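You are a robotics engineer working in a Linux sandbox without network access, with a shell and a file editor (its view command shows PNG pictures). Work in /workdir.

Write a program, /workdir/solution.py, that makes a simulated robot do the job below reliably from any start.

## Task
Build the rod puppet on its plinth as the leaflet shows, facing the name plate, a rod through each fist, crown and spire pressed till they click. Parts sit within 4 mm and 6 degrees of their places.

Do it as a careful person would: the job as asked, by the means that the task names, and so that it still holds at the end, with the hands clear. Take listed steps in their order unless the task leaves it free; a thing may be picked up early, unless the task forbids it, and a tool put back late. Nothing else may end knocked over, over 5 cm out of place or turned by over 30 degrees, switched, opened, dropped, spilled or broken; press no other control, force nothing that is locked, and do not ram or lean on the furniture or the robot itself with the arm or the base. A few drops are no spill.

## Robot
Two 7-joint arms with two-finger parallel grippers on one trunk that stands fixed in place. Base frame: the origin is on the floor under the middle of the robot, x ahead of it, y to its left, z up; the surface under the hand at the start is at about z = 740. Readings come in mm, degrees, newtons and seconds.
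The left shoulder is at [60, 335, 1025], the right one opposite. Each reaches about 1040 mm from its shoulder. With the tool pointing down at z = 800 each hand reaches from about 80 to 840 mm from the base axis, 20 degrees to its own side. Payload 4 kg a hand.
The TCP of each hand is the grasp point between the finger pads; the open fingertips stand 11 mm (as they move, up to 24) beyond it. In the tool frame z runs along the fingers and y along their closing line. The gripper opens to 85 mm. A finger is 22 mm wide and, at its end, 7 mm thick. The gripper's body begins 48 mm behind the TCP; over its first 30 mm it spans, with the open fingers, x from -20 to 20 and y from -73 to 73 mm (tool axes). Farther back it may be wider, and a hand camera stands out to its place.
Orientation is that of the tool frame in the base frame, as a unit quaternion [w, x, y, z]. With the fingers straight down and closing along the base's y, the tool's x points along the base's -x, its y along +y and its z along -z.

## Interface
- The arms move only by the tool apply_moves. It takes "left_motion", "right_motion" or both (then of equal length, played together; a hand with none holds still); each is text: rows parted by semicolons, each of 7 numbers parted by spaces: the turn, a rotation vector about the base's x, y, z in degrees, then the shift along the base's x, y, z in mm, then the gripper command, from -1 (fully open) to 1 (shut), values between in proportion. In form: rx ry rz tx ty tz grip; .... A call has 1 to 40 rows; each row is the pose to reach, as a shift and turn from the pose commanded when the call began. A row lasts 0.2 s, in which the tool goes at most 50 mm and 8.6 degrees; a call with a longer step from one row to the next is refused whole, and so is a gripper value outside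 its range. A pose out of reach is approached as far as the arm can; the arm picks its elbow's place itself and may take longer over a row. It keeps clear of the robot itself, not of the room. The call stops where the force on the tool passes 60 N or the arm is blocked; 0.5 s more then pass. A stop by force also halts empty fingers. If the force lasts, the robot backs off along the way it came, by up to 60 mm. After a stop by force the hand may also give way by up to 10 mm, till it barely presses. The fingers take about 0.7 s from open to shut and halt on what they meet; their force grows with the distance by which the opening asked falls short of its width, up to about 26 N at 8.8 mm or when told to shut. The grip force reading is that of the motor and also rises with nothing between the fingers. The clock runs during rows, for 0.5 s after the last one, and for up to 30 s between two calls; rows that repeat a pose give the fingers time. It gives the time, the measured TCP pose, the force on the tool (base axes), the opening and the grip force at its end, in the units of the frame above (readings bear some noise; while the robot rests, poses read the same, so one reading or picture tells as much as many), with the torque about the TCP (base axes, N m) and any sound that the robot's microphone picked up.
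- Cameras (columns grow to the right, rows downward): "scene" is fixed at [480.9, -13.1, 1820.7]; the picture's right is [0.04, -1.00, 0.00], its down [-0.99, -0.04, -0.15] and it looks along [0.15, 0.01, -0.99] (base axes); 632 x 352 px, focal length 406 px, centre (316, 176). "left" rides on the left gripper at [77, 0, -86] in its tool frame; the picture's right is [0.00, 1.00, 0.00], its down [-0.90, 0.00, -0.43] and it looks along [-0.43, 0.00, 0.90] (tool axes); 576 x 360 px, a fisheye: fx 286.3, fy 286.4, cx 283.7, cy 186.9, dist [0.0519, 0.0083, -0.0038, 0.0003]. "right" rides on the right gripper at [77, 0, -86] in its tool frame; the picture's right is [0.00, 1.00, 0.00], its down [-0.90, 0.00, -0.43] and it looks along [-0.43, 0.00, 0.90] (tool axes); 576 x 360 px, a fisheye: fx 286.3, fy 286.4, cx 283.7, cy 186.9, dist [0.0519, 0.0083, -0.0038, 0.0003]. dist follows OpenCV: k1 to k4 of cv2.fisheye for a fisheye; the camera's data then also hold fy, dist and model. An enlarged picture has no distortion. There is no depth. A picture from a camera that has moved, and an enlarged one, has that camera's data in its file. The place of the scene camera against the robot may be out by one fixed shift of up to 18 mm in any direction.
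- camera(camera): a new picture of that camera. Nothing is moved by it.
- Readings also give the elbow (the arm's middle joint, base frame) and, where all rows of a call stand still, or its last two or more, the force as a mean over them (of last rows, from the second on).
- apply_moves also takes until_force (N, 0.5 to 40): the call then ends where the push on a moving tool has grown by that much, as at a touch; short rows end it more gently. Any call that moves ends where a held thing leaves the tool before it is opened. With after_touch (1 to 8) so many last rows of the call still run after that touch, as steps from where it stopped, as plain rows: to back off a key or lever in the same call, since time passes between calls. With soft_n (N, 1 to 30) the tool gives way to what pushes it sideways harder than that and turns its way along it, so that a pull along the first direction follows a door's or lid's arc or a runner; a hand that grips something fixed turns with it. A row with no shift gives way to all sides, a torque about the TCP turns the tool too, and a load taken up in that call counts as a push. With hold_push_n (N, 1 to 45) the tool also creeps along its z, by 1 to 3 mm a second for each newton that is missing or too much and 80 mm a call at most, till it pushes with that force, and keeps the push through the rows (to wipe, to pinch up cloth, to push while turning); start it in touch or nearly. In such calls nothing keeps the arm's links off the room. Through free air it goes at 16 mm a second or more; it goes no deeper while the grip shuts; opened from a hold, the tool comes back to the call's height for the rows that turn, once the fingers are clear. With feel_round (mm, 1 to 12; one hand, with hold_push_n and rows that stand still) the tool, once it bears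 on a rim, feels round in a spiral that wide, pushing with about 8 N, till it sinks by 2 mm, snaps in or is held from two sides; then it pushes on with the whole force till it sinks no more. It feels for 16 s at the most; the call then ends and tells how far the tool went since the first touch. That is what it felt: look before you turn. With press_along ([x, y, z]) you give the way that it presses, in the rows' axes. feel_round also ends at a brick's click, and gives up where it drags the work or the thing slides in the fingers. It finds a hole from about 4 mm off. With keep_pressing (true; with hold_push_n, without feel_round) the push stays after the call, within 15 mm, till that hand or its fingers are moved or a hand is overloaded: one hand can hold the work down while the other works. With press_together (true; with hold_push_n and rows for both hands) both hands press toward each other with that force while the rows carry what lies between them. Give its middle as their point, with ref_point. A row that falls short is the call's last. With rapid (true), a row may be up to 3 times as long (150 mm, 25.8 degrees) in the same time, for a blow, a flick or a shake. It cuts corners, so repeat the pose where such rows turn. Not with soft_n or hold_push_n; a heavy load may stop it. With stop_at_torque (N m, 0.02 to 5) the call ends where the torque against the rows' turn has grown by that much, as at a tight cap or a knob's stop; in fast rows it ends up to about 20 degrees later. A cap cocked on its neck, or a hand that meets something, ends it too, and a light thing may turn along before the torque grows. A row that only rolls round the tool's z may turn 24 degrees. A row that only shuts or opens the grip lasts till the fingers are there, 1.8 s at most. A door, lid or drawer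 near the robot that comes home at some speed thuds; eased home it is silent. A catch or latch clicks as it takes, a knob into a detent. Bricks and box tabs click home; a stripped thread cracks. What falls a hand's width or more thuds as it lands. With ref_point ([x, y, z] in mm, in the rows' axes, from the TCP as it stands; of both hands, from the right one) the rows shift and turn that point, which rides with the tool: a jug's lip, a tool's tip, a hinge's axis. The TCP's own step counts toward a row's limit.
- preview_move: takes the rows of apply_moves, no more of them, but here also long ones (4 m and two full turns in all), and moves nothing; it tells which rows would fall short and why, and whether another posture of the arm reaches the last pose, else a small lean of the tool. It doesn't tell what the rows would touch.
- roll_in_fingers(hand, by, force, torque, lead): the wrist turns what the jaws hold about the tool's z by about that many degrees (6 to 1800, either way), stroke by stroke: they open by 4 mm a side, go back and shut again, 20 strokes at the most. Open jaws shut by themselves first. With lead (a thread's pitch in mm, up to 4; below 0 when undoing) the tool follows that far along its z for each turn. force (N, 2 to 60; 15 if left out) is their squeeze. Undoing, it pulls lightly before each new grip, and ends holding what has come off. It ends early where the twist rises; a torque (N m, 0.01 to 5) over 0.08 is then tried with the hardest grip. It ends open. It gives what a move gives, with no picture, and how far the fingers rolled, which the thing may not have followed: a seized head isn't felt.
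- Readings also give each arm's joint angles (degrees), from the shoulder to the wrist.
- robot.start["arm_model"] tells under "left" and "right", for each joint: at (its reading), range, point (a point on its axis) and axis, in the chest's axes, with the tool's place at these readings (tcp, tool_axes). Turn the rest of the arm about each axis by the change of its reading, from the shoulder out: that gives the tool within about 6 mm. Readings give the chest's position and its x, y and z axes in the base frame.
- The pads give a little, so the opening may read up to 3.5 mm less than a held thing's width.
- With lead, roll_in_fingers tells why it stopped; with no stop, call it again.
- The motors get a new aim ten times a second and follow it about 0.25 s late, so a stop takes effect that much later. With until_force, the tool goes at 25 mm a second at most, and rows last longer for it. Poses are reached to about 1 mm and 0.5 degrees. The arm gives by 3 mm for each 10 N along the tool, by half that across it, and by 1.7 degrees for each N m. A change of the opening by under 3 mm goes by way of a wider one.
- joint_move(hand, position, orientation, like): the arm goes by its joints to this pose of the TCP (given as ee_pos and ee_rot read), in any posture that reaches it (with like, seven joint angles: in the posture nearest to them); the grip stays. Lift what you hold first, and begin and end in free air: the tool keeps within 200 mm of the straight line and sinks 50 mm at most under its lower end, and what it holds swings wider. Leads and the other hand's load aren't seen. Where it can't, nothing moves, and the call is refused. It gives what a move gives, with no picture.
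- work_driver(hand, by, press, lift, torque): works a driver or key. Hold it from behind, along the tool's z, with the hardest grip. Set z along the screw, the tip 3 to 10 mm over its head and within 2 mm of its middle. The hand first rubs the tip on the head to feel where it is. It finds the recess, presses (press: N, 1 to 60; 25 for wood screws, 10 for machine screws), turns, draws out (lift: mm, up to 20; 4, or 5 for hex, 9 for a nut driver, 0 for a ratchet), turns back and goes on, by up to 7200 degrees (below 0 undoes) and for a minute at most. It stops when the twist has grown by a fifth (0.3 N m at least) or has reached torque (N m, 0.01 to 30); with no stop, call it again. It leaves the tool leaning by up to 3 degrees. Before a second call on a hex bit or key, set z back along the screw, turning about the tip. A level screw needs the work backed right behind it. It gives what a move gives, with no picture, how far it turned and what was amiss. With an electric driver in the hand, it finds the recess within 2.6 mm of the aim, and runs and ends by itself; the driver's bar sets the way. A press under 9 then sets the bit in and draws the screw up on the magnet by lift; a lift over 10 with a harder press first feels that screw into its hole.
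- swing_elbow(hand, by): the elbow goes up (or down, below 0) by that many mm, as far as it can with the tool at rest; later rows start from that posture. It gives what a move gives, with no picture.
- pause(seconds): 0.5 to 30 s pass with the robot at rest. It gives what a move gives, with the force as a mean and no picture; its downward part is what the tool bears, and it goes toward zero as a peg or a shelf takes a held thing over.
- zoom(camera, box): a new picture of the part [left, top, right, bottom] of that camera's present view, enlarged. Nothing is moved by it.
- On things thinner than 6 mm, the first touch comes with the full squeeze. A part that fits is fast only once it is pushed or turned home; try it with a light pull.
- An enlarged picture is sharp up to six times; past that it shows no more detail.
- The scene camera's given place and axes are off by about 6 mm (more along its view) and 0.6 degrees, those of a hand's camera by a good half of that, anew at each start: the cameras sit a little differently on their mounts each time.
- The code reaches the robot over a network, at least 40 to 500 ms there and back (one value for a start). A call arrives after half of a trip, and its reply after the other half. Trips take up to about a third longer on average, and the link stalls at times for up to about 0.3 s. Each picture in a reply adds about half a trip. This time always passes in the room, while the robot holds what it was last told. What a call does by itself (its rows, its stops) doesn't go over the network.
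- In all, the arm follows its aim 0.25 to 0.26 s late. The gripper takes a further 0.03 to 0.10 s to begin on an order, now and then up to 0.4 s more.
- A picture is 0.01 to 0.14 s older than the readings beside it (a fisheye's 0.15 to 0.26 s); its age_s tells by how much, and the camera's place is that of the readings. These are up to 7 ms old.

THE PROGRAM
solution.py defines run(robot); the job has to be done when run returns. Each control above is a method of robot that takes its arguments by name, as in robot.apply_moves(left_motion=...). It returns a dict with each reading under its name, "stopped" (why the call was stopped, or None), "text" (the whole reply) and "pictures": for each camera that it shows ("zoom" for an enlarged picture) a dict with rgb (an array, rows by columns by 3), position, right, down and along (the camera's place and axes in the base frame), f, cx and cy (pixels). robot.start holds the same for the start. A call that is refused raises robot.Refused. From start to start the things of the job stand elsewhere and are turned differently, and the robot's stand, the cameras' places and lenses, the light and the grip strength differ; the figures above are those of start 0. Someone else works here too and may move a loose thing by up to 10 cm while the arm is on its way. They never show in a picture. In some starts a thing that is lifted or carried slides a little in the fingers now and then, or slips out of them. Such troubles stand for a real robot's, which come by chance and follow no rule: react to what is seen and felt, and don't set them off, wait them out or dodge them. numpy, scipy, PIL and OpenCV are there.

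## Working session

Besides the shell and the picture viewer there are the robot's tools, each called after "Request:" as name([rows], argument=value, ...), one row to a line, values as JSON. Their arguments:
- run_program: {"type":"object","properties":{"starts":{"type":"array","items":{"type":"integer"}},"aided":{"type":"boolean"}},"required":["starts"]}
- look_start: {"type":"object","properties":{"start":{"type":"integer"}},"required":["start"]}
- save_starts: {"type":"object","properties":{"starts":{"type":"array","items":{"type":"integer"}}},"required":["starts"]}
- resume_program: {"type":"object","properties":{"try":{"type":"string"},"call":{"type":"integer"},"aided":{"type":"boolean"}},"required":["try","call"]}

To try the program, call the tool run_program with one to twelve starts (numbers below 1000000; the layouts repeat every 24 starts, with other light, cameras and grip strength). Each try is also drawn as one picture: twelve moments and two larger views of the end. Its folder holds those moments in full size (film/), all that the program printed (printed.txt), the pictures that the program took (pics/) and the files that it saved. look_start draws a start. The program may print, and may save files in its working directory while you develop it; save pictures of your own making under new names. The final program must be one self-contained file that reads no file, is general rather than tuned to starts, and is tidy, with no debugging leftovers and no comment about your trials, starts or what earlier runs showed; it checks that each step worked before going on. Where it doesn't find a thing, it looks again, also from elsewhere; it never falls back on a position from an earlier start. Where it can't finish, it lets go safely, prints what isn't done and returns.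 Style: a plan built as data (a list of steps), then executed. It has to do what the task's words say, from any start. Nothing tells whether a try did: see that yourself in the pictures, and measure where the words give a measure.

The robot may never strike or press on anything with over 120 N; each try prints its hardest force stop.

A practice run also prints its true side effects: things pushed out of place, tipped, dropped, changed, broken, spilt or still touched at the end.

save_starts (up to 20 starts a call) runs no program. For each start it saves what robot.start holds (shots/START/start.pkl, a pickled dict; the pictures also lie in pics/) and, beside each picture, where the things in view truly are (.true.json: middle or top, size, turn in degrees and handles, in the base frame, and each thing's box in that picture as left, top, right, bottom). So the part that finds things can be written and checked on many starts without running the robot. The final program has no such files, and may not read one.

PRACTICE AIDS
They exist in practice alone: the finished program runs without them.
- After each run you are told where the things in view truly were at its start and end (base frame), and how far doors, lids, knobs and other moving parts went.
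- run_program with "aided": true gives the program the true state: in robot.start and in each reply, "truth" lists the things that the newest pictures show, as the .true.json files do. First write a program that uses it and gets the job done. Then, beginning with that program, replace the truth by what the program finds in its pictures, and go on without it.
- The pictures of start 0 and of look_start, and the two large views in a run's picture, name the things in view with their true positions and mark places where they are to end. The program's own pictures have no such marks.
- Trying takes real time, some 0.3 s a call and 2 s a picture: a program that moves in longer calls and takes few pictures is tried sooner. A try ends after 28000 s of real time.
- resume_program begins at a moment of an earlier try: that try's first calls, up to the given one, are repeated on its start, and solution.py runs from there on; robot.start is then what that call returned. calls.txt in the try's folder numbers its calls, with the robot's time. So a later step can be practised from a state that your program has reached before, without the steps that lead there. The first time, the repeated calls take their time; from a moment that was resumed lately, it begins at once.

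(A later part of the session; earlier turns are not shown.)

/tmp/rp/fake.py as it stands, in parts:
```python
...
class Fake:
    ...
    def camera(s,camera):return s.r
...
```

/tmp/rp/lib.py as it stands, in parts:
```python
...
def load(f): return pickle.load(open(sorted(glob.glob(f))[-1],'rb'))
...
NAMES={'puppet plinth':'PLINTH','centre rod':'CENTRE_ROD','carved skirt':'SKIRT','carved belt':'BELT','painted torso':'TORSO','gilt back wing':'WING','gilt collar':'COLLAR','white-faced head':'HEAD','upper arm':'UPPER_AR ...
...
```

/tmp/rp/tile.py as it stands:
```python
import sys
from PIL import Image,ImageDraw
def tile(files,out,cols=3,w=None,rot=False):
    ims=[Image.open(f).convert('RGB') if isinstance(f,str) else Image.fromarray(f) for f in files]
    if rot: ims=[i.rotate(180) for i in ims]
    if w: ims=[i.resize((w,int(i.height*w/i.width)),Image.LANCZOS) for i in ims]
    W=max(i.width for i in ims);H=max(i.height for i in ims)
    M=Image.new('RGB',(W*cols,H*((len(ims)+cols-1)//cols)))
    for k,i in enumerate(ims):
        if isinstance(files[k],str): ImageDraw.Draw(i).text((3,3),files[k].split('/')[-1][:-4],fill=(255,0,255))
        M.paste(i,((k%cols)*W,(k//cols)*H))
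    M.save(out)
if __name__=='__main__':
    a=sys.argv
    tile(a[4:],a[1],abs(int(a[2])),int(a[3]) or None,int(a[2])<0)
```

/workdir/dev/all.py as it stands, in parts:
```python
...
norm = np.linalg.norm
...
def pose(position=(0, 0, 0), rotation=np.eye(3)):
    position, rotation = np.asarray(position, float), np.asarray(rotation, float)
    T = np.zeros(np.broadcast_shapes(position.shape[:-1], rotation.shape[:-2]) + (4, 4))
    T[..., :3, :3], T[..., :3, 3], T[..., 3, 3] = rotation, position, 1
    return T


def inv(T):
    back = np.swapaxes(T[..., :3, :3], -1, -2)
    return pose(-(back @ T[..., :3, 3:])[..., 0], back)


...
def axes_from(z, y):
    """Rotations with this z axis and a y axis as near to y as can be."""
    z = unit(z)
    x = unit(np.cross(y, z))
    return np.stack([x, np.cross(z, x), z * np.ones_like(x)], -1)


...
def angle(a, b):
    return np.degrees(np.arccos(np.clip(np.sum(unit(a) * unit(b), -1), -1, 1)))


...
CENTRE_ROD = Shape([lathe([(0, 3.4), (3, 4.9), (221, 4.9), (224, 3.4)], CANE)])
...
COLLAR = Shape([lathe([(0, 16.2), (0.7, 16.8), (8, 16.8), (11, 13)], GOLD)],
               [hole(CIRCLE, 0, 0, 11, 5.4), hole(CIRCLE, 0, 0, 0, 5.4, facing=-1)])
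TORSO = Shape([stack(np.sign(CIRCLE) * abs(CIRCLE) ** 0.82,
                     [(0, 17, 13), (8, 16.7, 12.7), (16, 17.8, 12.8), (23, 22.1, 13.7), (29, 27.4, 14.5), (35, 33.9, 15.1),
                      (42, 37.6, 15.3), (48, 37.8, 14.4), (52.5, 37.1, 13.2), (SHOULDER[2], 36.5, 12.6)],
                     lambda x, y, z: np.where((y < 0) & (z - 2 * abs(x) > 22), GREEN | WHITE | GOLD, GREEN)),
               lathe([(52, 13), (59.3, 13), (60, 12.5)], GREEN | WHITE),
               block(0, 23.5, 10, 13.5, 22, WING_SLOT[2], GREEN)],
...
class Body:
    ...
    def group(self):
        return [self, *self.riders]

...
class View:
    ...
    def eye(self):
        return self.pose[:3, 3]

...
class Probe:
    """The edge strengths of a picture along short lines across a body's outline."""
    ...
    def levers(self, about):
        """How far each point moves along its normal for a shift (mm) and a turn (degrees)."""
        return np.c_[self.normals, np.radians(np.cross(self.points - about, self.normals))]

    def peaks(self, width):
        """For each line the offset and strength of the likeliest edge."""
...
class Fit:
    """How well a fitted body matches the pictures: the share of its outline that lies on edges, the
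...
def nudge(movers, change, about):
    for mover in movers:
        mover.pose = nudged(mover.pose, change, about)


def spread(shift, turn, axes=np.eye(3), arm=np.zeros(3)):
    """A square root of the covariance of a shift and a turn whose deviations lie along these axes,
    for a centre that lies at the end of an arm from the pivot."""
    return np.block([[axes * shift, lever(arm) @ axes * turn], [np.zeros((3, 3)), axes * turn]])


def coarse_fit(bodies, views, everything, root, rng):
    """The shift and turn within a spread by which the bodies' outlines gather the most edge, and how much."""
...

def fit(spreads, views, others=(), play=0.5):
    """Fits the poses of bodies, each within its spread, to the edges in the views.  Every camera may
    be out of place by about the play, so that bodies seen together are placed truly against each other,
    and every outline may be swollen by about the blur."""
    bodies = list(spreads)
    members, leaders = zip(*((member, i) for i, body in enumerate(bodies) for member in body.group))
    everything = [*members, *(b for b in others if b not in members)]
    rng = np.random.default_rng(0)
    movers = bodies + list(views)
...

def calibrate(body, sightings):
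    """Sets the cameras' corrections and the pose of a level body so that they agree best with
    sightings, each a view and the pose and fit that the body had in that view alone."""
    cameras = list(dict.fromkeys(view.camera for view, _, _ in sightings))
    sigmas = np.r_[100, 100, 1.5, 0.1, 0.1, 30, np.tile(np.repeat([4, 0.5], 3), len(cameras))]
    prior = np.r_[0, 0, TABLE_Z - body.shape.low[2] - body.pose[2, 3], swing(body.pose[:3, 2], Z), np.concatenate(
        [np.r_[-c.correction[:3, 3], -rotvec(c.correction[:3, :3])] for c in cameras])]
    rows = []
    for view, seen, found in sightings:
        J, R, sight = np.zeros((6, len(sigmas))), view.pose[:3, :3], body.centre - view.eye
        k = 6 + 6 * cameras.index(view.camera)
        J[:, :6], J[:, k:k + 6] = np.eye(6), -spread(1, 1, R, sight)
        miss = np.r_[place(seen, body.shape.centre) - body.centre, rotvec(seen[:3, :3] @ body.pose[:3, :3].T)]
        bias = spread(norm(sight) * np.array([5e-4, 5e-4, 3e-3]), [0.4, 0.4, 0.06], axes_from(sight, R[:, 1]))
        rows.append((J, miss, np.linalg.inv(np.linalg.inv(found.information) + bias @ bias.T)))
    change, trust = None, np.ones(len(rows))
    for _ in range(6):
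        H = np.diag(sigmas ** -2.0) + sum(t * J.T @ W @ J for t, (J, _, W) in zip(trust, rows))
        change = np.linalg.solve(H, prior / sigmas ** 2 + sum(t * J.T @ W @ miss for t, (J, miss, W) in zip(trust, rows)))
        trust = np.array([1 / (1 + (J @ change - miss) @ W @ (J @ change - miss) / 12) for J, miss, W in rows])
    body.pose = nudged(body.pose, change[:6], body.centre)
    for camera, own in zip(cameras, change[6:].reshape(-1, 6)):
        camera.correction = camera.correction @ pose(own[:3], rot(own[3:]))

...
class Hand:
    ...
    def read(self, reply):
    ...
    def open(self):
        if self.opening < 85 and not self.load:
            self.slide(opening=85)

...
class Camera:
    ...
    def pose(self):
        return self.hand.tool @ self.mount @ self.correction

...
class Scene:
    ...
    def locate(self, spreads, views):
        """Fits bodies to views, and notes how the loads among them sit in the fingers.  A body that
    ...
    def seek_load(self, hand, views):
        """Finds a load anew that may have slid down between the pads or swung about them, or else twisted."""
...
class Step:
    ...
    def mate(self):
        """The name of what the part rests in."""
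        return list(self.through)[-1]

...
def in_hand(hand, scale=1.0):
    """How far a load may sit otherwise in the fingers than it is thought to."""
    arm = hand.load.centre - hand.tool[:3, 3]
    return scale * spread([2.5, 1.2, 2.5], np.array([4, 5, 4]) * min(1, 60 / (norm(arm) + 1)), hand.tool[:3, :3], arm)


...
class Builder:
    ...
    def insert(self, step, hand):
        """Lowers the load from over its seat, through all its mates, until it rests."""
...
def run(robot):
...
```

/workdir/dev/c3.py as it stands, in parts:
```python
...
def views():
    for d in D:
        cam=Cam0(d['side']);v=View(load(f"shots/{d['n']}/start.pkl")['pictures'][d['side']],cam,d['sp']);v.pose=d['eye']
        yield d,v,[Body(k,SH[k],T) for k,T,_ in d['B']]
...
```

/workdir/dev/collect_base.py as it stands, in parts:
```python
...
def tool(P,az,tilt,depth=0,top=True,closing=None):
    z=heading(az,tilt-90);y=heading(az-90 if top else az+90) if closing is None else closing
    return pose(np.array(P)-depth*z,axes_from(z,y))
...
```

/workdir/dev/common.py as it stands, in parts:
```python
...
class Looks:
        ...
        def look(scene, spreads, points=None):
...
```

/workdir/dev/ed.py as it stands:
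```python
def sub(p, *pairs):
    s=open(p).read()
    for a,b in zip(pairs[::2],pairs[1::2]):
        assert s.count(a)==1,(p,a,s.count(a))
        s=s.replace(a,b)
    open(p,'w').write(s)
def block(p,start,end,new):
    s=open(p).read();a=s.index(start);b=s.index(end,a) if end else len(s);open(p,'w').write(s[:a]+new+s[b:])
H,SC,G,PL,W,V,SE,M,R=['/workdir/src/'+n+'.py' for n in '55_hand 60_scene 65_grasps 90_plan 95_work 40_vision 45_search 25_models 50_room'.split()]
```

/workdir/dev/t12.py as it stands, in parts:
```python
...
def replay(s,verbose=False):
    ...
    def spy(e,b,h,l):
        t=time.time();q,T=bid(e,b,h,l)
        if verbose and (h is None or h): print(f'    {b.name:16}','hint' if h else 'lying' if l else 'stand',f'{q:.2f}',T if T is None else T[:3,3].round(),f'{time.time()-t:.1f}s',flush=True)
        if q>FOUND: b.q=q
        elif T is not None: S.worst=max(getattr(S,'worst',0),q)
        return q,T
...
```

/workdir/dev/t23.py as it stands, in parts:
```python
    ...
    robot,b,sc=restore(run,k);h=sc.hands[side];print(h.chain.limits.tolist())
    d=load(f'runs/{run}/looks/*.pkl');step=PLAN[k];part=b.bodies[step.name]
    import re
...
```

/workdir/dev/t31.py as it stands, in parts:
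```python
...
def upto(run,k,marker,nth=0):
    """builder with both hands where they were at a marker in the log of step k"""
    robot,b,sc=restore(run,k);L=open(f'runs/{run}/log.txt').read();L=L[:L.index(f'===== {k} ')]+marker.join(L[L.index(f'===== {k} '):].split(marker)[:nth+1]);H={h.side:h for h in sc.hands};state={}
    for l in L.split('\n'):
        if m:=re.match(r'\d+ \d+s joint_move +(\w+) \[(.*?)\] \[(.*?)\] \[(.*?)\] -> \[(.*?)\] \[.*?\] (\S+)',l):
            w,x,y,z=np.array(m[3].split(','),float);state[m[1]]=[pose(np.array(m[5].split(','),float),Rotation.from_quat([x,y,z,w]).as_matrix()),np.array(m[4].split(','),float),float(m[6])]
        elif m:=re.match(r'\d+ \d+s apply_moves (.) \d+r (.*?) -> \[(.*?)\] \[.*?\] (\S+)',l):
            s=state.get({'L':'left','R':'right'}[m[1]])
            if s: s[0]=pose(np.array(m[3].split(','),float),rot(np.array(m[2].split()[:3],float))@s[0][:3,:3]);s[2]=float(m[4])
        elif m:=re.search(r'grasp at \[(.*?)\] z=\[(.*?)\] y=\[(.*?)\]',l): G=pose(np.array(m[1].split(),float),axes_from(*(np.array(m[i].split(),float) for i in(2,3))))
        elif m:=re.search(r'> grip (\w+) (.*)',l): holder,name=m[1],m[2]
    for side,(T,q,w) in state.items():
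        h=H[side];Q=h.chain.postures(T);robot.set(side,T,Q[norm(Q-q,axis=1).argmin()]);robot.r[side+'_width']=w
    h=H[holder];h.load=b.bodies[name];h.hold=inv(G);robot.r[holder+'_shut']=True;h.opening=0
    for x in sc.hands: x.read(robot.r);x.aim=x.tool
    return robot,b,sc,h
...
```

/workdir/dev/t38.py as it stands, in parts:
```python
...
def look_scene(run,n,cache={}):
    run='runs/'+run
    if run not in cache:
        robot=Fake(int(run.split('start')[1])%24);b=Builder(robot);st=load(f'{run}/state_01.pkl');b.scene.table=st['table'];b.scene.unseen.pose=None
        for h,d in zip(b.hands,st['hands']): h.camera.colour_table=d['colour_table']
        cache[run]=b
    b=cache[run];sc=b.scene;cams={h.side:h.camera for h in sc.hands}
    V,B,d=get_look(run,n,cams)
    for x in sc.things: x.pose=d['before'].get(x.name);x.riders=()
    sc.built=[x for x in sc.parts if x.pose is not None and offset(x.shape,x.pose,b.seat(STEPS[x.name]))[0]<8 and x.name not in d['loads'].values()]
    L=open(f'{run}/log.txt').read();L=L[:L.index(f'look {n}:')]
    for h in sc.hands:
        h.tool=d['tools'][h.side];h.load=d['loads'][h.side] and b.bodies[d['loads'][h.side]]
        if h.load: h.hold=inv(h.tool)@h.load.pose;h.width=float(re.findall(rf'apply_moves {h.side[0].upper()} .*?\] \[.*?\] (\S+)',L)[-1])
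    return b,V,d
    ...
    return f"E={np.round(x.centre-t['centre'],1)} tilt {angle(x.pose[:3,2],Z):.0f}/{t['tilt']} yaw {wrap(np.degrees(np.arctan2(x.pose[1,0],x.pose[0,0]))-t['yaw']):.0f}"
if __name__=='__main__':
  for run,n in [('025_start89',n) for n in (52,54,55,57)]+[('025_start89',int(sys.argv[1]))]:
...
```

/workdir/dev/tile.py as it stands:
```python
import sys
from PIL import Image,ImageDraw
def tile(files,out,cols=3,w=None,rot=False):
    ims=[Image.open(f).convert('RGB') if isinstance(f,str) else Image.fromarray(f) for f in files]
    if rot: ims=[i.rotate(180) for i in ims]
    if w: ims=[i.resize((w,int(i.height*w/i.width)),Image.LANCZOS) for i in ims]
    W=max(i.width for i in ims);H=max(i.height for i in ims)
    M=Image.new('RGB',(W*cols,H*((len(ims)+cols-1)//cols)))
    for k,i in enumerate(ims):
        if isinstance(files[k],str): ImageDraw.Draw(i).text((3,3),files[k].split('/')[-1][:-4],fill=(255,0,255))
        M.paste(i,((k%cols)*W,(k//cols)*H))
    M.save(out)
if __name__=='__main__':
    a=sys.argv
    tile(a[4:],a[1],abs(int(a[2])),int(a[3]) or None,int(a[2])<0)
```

```bash
cd /workdir; sed -n 60,90p dev/lib.py; python3 - <<'E'
import pickle
d=pickle.load(open('runs/026_start115/looks/069.pkl','rb'))
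print(d.keys()); print(d['truth'][0]); print([ (v['camera'],v['picture']['position']) for v in d['views']])
E
ls runs/026_*/looks | wc -l
```

```text
    return V,cams,[Body(n,globals()[NAMES[n]],T) for n,T in d['bodies']]
from scipy.optimize import least_squares
def triangulate(views,pix,x0=(800,0,800)):
    return least_squares(lambda P:np.concatenate([v.project(P)-np.array(p) for v,p in zip(views,pix)]),np.array(x0,float)).x
def true_trays(T):
    g=lambda n:[x for x in T if x['name']==n]
    r=g('centre rod')[0];R=rot(Z*r['yaw']);a=Body('body tray',BODY_TRAY,pose(np.r_[r['centre'][:2],740]-R@[85,42,0],R))
    h=g('hand rod');R=rot(Z*h[0]['yaw']);c=np.mean([x['centre'][:2] for x in h],0)
    return [a,Body('limb tray',LIMB_TRAY,pose(np.r_[c,740]-R@[-52.5,62,0],R))]

def label_image(c):
    col={BLUE:(0,90,255),WOOD:(255,170,110),RED:(255,0,0),GOLD:(255,255,0),GREEN:(0,200,0),WHITE:(255,255,255),BLACK:(20,20,20),BROWN:(120,50,0),CANE:(255,0,255)}
    im=np.zeros(c.shape+(3,));n=np.zeros(c.shape+(1,))
    for k,v in col.items(): m=c&k>0;im[m]+=v;n[m]+=1
    im=im/np.maximum(n,1);im[n[...,0]==0]=(0,255,255);im[c==0]=128;return im.astype('u1')
def rundir(s): return sorted(glob.glob(f'/workdir/runs/*_start{s}'))[-1]
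SHAPES={**{s.name:s.shape for s in PLAN},'plinth':PLINTH,'leaflet':LEAFLET,'limb tray':LIMB_TRAY,'body tray':BODY_TRAY}
def scene_cams(run):
    """cameras with colour tables from the recorded survey"""
    cams={n:Cam0(n) for n in('left','right')};V=[unpack(d,cams) for vs in pickle.load(open(run+'/visits.pkl','rb'))['visits'] for d in vs]
    for c in cams.values(): Camera.balance(c,V)
    return cams,V
def get_look(run,n,cams):
    d=pickle.load(open(f'{run}/looks/{n:03}.pkl','rb'))
    for v in d['views']: cams[v['camera']].correction=v['correction']
    V=[unpack(v,cams) for v in d['views']];B={k:Body(k,SHAPES[k],T) for k,T in d['before'].items()}
    return V,B,d
def rectify(view,T,u=X,v=Z,o=(0,0,0),box=(-50,50,-16,96),k=7,grid=10,body=None,gam=.8):
    """the view on a plane of a frame, with a mm grid"""
    a,b=np.meshgrid(np.arange(box[0],box[1],1/k),np.arange(box[3],box[2],-1/k));P=place(T,(np.array(o)+a[...,None]*u+b[...,None]*v).reshape(-1,3))
    im=cv2.remap((255*(view.rgb/255.)**gam).astype('u1'),view.project(P).reshape(*a.shape,2).astype('f4'),None,cv2.INTER_CUBIC);g=im.copy()
dict_keys(['views', 'before', 'spreads', 'tools', 'loads', 'after', 'truth'])
{'name': 'puppet plinth', 'centre': [702.0, -53.0, 755.0], 'size': [196.0, 132.0, 30.0], 'yaw': -99.0, 'tilt': 0, 'foot_top_z': [740.0, 770.0]}
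[('left', array([ 762.9,  227.6, 1047.3])), ('right', array([585.7,  40.8, 977.6])), ('left', array([ 762.9,  227.6, 1047.3])), ('right', array([585.7,  40.8, 977.6])), ('left', array([407.8,  12.2, 986.5])), ('right', array([585.9,  41. , 977.4])), ('left', array([407.8,  12.2, 986.5])), ('right', array([585.9,  41. , 977.4]))]
470
```

```bash
cd /workdir; python3 - <<'E'
import sys; sys.path.insert(0,'dev')
from ed import *
block(V,'def fit(spreads, views, others=(), play=0.5):','def calibrate(','''class Station:
    """The views that a camera took from one place, and the load that was in its hand."""

    def __init__(self, views, bodies):
        load = views[0].camera.hand.load
        self.views, self.loads = views, [b for b in bodies if load and b.name == load.name]
        self.group = self.views + self.loads

    @property
    def centre(self):
        return self.views[0].eye

    @classmethod
    def all_of(cls, views, bodies):
        groups = {}
        for view in views:
            groups.setdefault(next((first for first in groups if norm(first.eye - view.eye) < 2), view), []).append(view)
        return [cls(group, bodies) for group in groups.values()]


def fit(spreads, views, others=(), play=0.5):
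    """Fits the poses of bodies, each within its spread, to the edges in the views.  Every camera may be out of
    place by about the play, together with its hand's load, and every outline may be swollen by about the blur.
    If a load is among the bodies, all end where they are as seen from its hand."""
    bodies, rng = list(spreads), np.random.default_rng(0)
    members = [member for body in bodies for member in body.group]
    everything = [*members, *(b for b in others if b not in members)]
    stations, starts = Station.all_of(views, bodies), [view.pose for view in views]
    roots = {**spreads, **{station: spread(play, 0.14 * play) for station in stations}}
    own = dict(zip(roots, np.eye(6 * len(roots)).reshape(len(roots), 6, -1)))
    holders = {load: station for station in stations for load in station.loads}
    drift = np.zeros(6 * len(roots))

    def move(mover, change):
        nudge(mover.group, change, mover.centre)
        drift[:] += change @ own[mover]

    def motion(body):
        """How a body moves with all the unknowns."""
        holder = holders.get(body)
        return own[body] + (spread(1, 1, arm=body.centre - holder.centre) @ own[holder] if holder else 0)

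    for share, mover in itertools.product((1, 0.35), sorted(roots, key=lambda mover: mover in holders)):
        if mover in spreads:
            move(mover, coarse_fit(mover.group, views, everything, roots[mover] * share, rng)[0])
        elif play > 1 and (marks := [b for b in members if b not in mover.loads]):
            root = spread([play, play, 0], 0, axes_from(marks[0].centre - mover.centre, [0.6, 0.48, 0.64]))
            move(mover, -coarse_fit(marks, mover.views, everything, root * share, rng)[0])
    prior = sum(own[mover].T @ np.linalg.inv(root @ root.T) @ own[mover] for mover, root in roots.items())
    for width in (1.0, 0.6, 0.4, 0.3):
        H, g, tally = prior.copy(), -prior @ drift, {body: np.zeros(2) for body in bodies}
        for body, station in itertools.product(bodies, stations):
            for member, view in itertools.product(body.group, station.views):
                probe = Probe(member, view, everything, 3 * width)
                if len(probe.points):
                    tolerance = max(width, 1.5 * probe.blur)
                    offset, trust = probe.peaks(tolerance)
                    J = probe.levers(body.centre) @ motion(body) - probe.levers(station.centre) @ own[station]
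                    weight = trust / (1 + (offset / tolerance) ** 2) ** 2 * probe.piece / 6 / probe.blur ** 2
                    swell, firmness = weight * probe.rim, weight @ probe.rim + probe.blur ** -2
                    H += J.T @ (J * weight[:, None]) - np.outer(swell @ J, swell @ J) / firmness
                    g += J.T @ (offset * weight) - (swell @ J) * (swell @ offset) / firmness
                    tally[body] += probe.piece * np.array([trust @ (abs(offset) < 0.3 + 1.5 * probe.blur), len(trust)])
        for mover, change in zip(roots, np.linalg.solve(H, g).reshape(-1, 6)):
            move(mover, change)
    for station in holders.values():
        back = starts[views.index(station.views[0])] @ inv(station.views[0].pose)
        for member in members:
            member.pose = back @ member.pose
    for view, start in zip(views, starts):
        view.pose = start
    errors = np.linalg.cholesky(np.linalg.inv(H))
    return {body: Fit(on_edges / max(length, 1e-9), length, own[body] @ H @ own[body].T, motion(body) @ errors, body.centre)
            for body, (on_edges, length) in tally.items()}


''')
E
cat > dev/bench.py <<'E'
# refits recorded looks with a load, keeping the hold from look to look.  usage: bench.py TAG RUN...
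from t38 import *
import lib
def rel(d,x):
    near=[t for t in d['truth'] if globals().get(NAMES.get(t['name'],'')) is x.shape];t=min(near,key=lambda t:norm(x.centre-t['centre']))
    return x.centre-t['centre'],abs(angle(x.pose[:3,2],Z)-t['tilt']),0 if x.shape.round or t['tilt']>20 else abs(wrap(np.degrees(np.arctan2(x.pose[1,0],x.pose[0,0]))-t['yaw']))
def wrap(a): return (a+180)%360-180
def run_bench(run,only=None,seek=True):
    L=open(f'runs/{run}/log.txt').read();rows=[];hold=None;last=0
    for n in range(1,len(glob.glob(f'runs/{run}/looks/*'))+1):
        if only and n not in only: continue
        d=pickle.load(open(f'runs/{run}/looks/{n:03}.pkl','rb'))
        if 'loads' not in d or not any(x in d['spreads'] for x in d['loads'].values()): continue
        b,V,d=look_scene(run,n);sc=b.scene;h=next(h for h in b.hands if h.load and h.load.name in d['spreads']);part=h.load
        at=L.index(f'look {n}:');seg=L[last:at];last=at
        if hold is not None and '> grip' not in seg: h.hold=hold;part.pose=h.tool@hold
        else: h.measured=None
        names=list(d['spreads']);sp={b.bodies[k]:r for k,r in d['spreads'].items()};mate=b.bodies[names[1]] if len(names)>1 else None
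        if mate and mate.shape is CENTRE_ROD and run[:3]>='026':
            mate.riders=[x for x in sc.built if x.shape in(TORSO,COLLAR)]
        scale=norm(sp[part][3:],2)/norm(in_hand(h)[3:],2);t=time.time();T=part.pose
        if scale>.9 and seek: sc.seek_load(h,V)
        slid=part.pose is not T
        if len(names)>1: sp[part]=in_hand(h,min(scale,1))
        f=sc.locate(sp,V);hold=h.hold
        def err(poses):
            keep=[x.pose for x in sp]
            for x in sp: x.pose=poses(x)
            e,ti,ya=rel(d,part);e=e-(rel(d,mate)[0] if mate else 0)
            for x,T in zip(sp,keep): x.pose=T
            return e,max(ti,ya)
        new,old=err(lambda x:x.pose),err(lambda x:d['after'][x.name])
        om=[float(re.search(rf'look {n}: {x.name} m=(\S+)',L).group(1)) if re.search(rf'look {n}: {x.name} m=',L) else 1 for x in(part,mate or part)]
        rows.append(dict(run=run,n=n,name=part.name,mate=mate and mate.name,new=new,old=old,m=[f[part].match,f[mate or part].match],om=om,slid=slid,t=time.time()-t))
        if only: print(n,part.name,np.round(rows[-1]['m'],2),om,new,old,'SLID'*slid,f'{time.time()-t:.1f}s')
    return rows
if __name__=='__main__':
    if len(sys.argv)>3: run_bench(sys.argv[2],[int(a) for a in sys.argv[3].split(',')] if ',' in sys.argv[3] else range(*[int(a) for a in sys.argv[3].split('-')]))
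    else:
        os.makedirs(f'/tmp/bench/{sys.argv[1]}',exist_ok=True);pickle.dump(run_bench(sys.argv[2]),open(f'/tmp/bench/{sys.argv[1]}/{sys.argv[2]}.pkl','wb'))
E
cat > dev/bsum.py <<'E'
import sys,glob,pickle,numpy as np
from numpy.linalg import norm
np.set_printoptions(suppress=True,precision=1)
for tag in sys.argv[1].split(','):
    R=[r for f in sorted(glob.glob(f'/tmp/bench/{tag}/*.pkl')) for r in pickle.load(open(f,'rb'))];S=[r for r in R if r['mate']]
    for k,m in (('old','om'),('new','m')):
        e=np.array([norm(r[k][0][:2]) for r in S]);z=np.array([abs(r[k][0][2]) for r in S]);a=np.array([r[k][1] for r in R]);M=np.array([r[m] for r in R])
        print(tag,k,len(S),f'xy med {np.median(e):.2f} >2: {(e>2).sum()} >3: {(e>3).sum()} | z med {np.median(z):.2f} >2: {(z>2).sum()} | ang>3: {(a>3).sum()} >6: {(a>6).sum()} | match {M.mean(0).round(3).tolist()} <.55: {(M<.55).sum(0)} <.65: {(M<.65).sum(0)}', f"slid {sum(r['slid'] for r in R)} t {np.mean([r['t'] for r in R]):.1f}"*(k=='new'))
if len(sys.argv)>2:
    for r in R:
        if r['mate'] and (norm(r['new'][0][:2])>2.4 or abs(r['new'][0][2])>2.4) or r['new'][1]>4 or min(r['m'])<.58: print(r['run'][4:],r['n'],r['name'],'|',r['mate'],np.round(r['m'],2).tolist(),r['new'][0],round(r['new'][1]),'old',r['om'],r['old'][0],round(r['old'][1]),'SLID'*r['slid'])
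E
cat > dev/bench.sh <<'E'
#!/bin/bash
# usage: bench.sh TAG run...
tag=$1; shift; cd /workdir; printf '%s\n' "$@" | xargs -P2 -I{} python3 dev/bench.py $tag {}
E
chmod +x dev/bench.sh; python3 dev/bench.py x 026_start115 65-78
```

```text
66 right forearm [0.61 0.77] [0.6, 0.77] (array([-0.74, -1.9 , -3.14]), np.float64(0.9551115665231578)) (array([-0.65, -1.95, -3.23]), np.float64(0.6276930537989927)) SLID 10.5s
67 right forearm [0.76 0.87] [0.76, 0.89] (array([-0.17, -0.49, -0.18]), np.float64(0.07039019679668712)) (array([-0.1 , -0.51, -0.29]), np.float64(0.12347551743743557))  1.4s
68 right forearm [0.71 0.86] [0.74, 0.86] (array([0.1 , 0.01, 0.29]), np.float64(0.3423789197782039)) (array([-0.  , -0.87, -0.07]), np.float64(0.9858063862686026))  1.4s
69 right forearm [0.67 0.86] [0.52, 0.78] (array([-0.88, -0.18,  0.19]), np.float64(0.5947045123617016)) (array([-1.18, -1.49, -0.78]), np.float64(2.1646695593007053))  2.6s
70 right forearm [0.7  0.91] [0.63, 0.77] (array([-0.27, -2.17, -0.35]), np.float64(1.69720200267858)) (array([ 0.05, -2.99, -2.55]), np.float64(0.9987579302375025))  4.1s
71 right forearm [0.79 0.87] [0.49, 0.57] (array([-0.23, -0.95,  0.45]), np.float64(0.2967622611379852)) (array([ 0.44, -5.49, -2.08]), np.float64(1.4508696773706902))  1.3s
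72 right forearm [0.78 0.91] [0.64, 0.79] (array([-0.71, -0.25, -0.04]), np.float64(0.2933924631485638)) (array([-1.02, -1.97, -2.  ]), np.float64(6.661712608964194))  3.8s
73 right forearm [0.66 0.77] [0.58, 0.79] (array([-0.25, -0.71, -0.19]), np.float64(1.2601505342808128)) (array([-0.64, -3.16, -0.77]), np.float64(5.985012026950727))  1.2s
74 right forearm [0.68 0.87] [0.47, 0.76] (array([-0.14,  0.12,  0.02]), np.float64(0.39548468069916654)) (array([-0.63, -2.74, -0.91]), np.float64(6.037456108121717))  2.2s
75 right forearm [0.76 0.92] [0.61, 0.79] (array([-0.61, -0.5 , -0.34]), np.float64(1.435282558028348)) (array([-1.02, -2.74, -2.68]), np.float64(7.140505112237179))  3.8s
76 right forearm [0.66 0.84] [0.58, 0.79] (array([-0.48, -0.56,  0.08]), np.float64(1.5026670028372564)) (array([-0.8 , -3.64, -0.7 ]), np.float64(5.445452939113693))  1.3s
77 right forearm [0.68 0.88] [0.48, 0.77] (array([-0.45, -0.66,  0.09]), np.float64(1.0338737800454592)) (array([-0.98, -3.38, -1.18]), np.float64(6.098761494176074))  2.3s
```

```bash
cd /workdir; ls; wc -l src/*.py; ls dev; ls -d tries/* runs/* 2>/dev/null | tail -20
```

```text
__pycache__
dev
pics
runs
shots
solution.py
src
start0
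    21 src/00_head.py
    85 src/10_geom.py
   170 src/20_shapes.py
   103 src/25_models.py
    81 src/30_kin.py
   407 src/40_vision.py
   199 src/45_search.py
    85 src/50_room.py
   307 src/55_hand.py
   280 src/60_scene.py
   190 src/65_grasps.py
    63 src/90_plan.py
   669 src/95_work.py
  2660 total
all.py
arms.py
base.py
bench.py
bench.sh
bsum.py
build.sh
c1.py
c2.py
c3.py
collect_base.py
collect_survey.py
colour_feat.pkl
colour_rows.pkl
colour_views.pkl
common.py
dev.json
ed.py
exp1.py
exp1r.py
fake.py
found_15.pkl
found_17.pkl
found_19.pkl
g.py
grips.py
hist.py
kin_test.py
lib.py
log.sh
m0.png
m1.png
m1.py
m2.png
m2.py
m3.png
mont.py
ortho.py
par.sh
real.py
rect.py
refine.py
replay.py
routes.py
scatter.py
seek.py
show_parts.py
showpart.py
smoke.py
survey_poses.pkl
sv.py
sve.py
t.png
t.py
t1.py
t10.py
t11.py
t12.py
t13.py
t14.py
t15.py
t16.py
t17.py
t18.py
t19.py
t2.png
t2.py
t20.py
t21.py
t22.py
t23.py
t24.py
t25.py
t26.py
t27.py
t28.py
t29.py
t3.py
t30.py
t31.py
t32.py
t33.py
t34.py
t35.py
t36.py
t37.py
t38.py
t39.py
t4.py
t40.py
t41.py
t42.py
t5.py
t6.py
t7.py
t8.py
t9.py
t_12.png
t_15.png
t_17.png
t_19.png
tail.py
tile.py
v.py
runs/023_start61
runs/024_start62
runs/024_start63
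runs/024_start64
runs/024_start66
runs/024_start67
runs/024_start69
runs/024_start70
runs/025_start72
runs/025_start78
runs/025_start81
runs/025_start89
runs/025_start91
runs/025_start94
runs/026_start100
runs/026_start101
runs/026_start111
runs/026_start113
runs/026_start115
runs/026_start97
```

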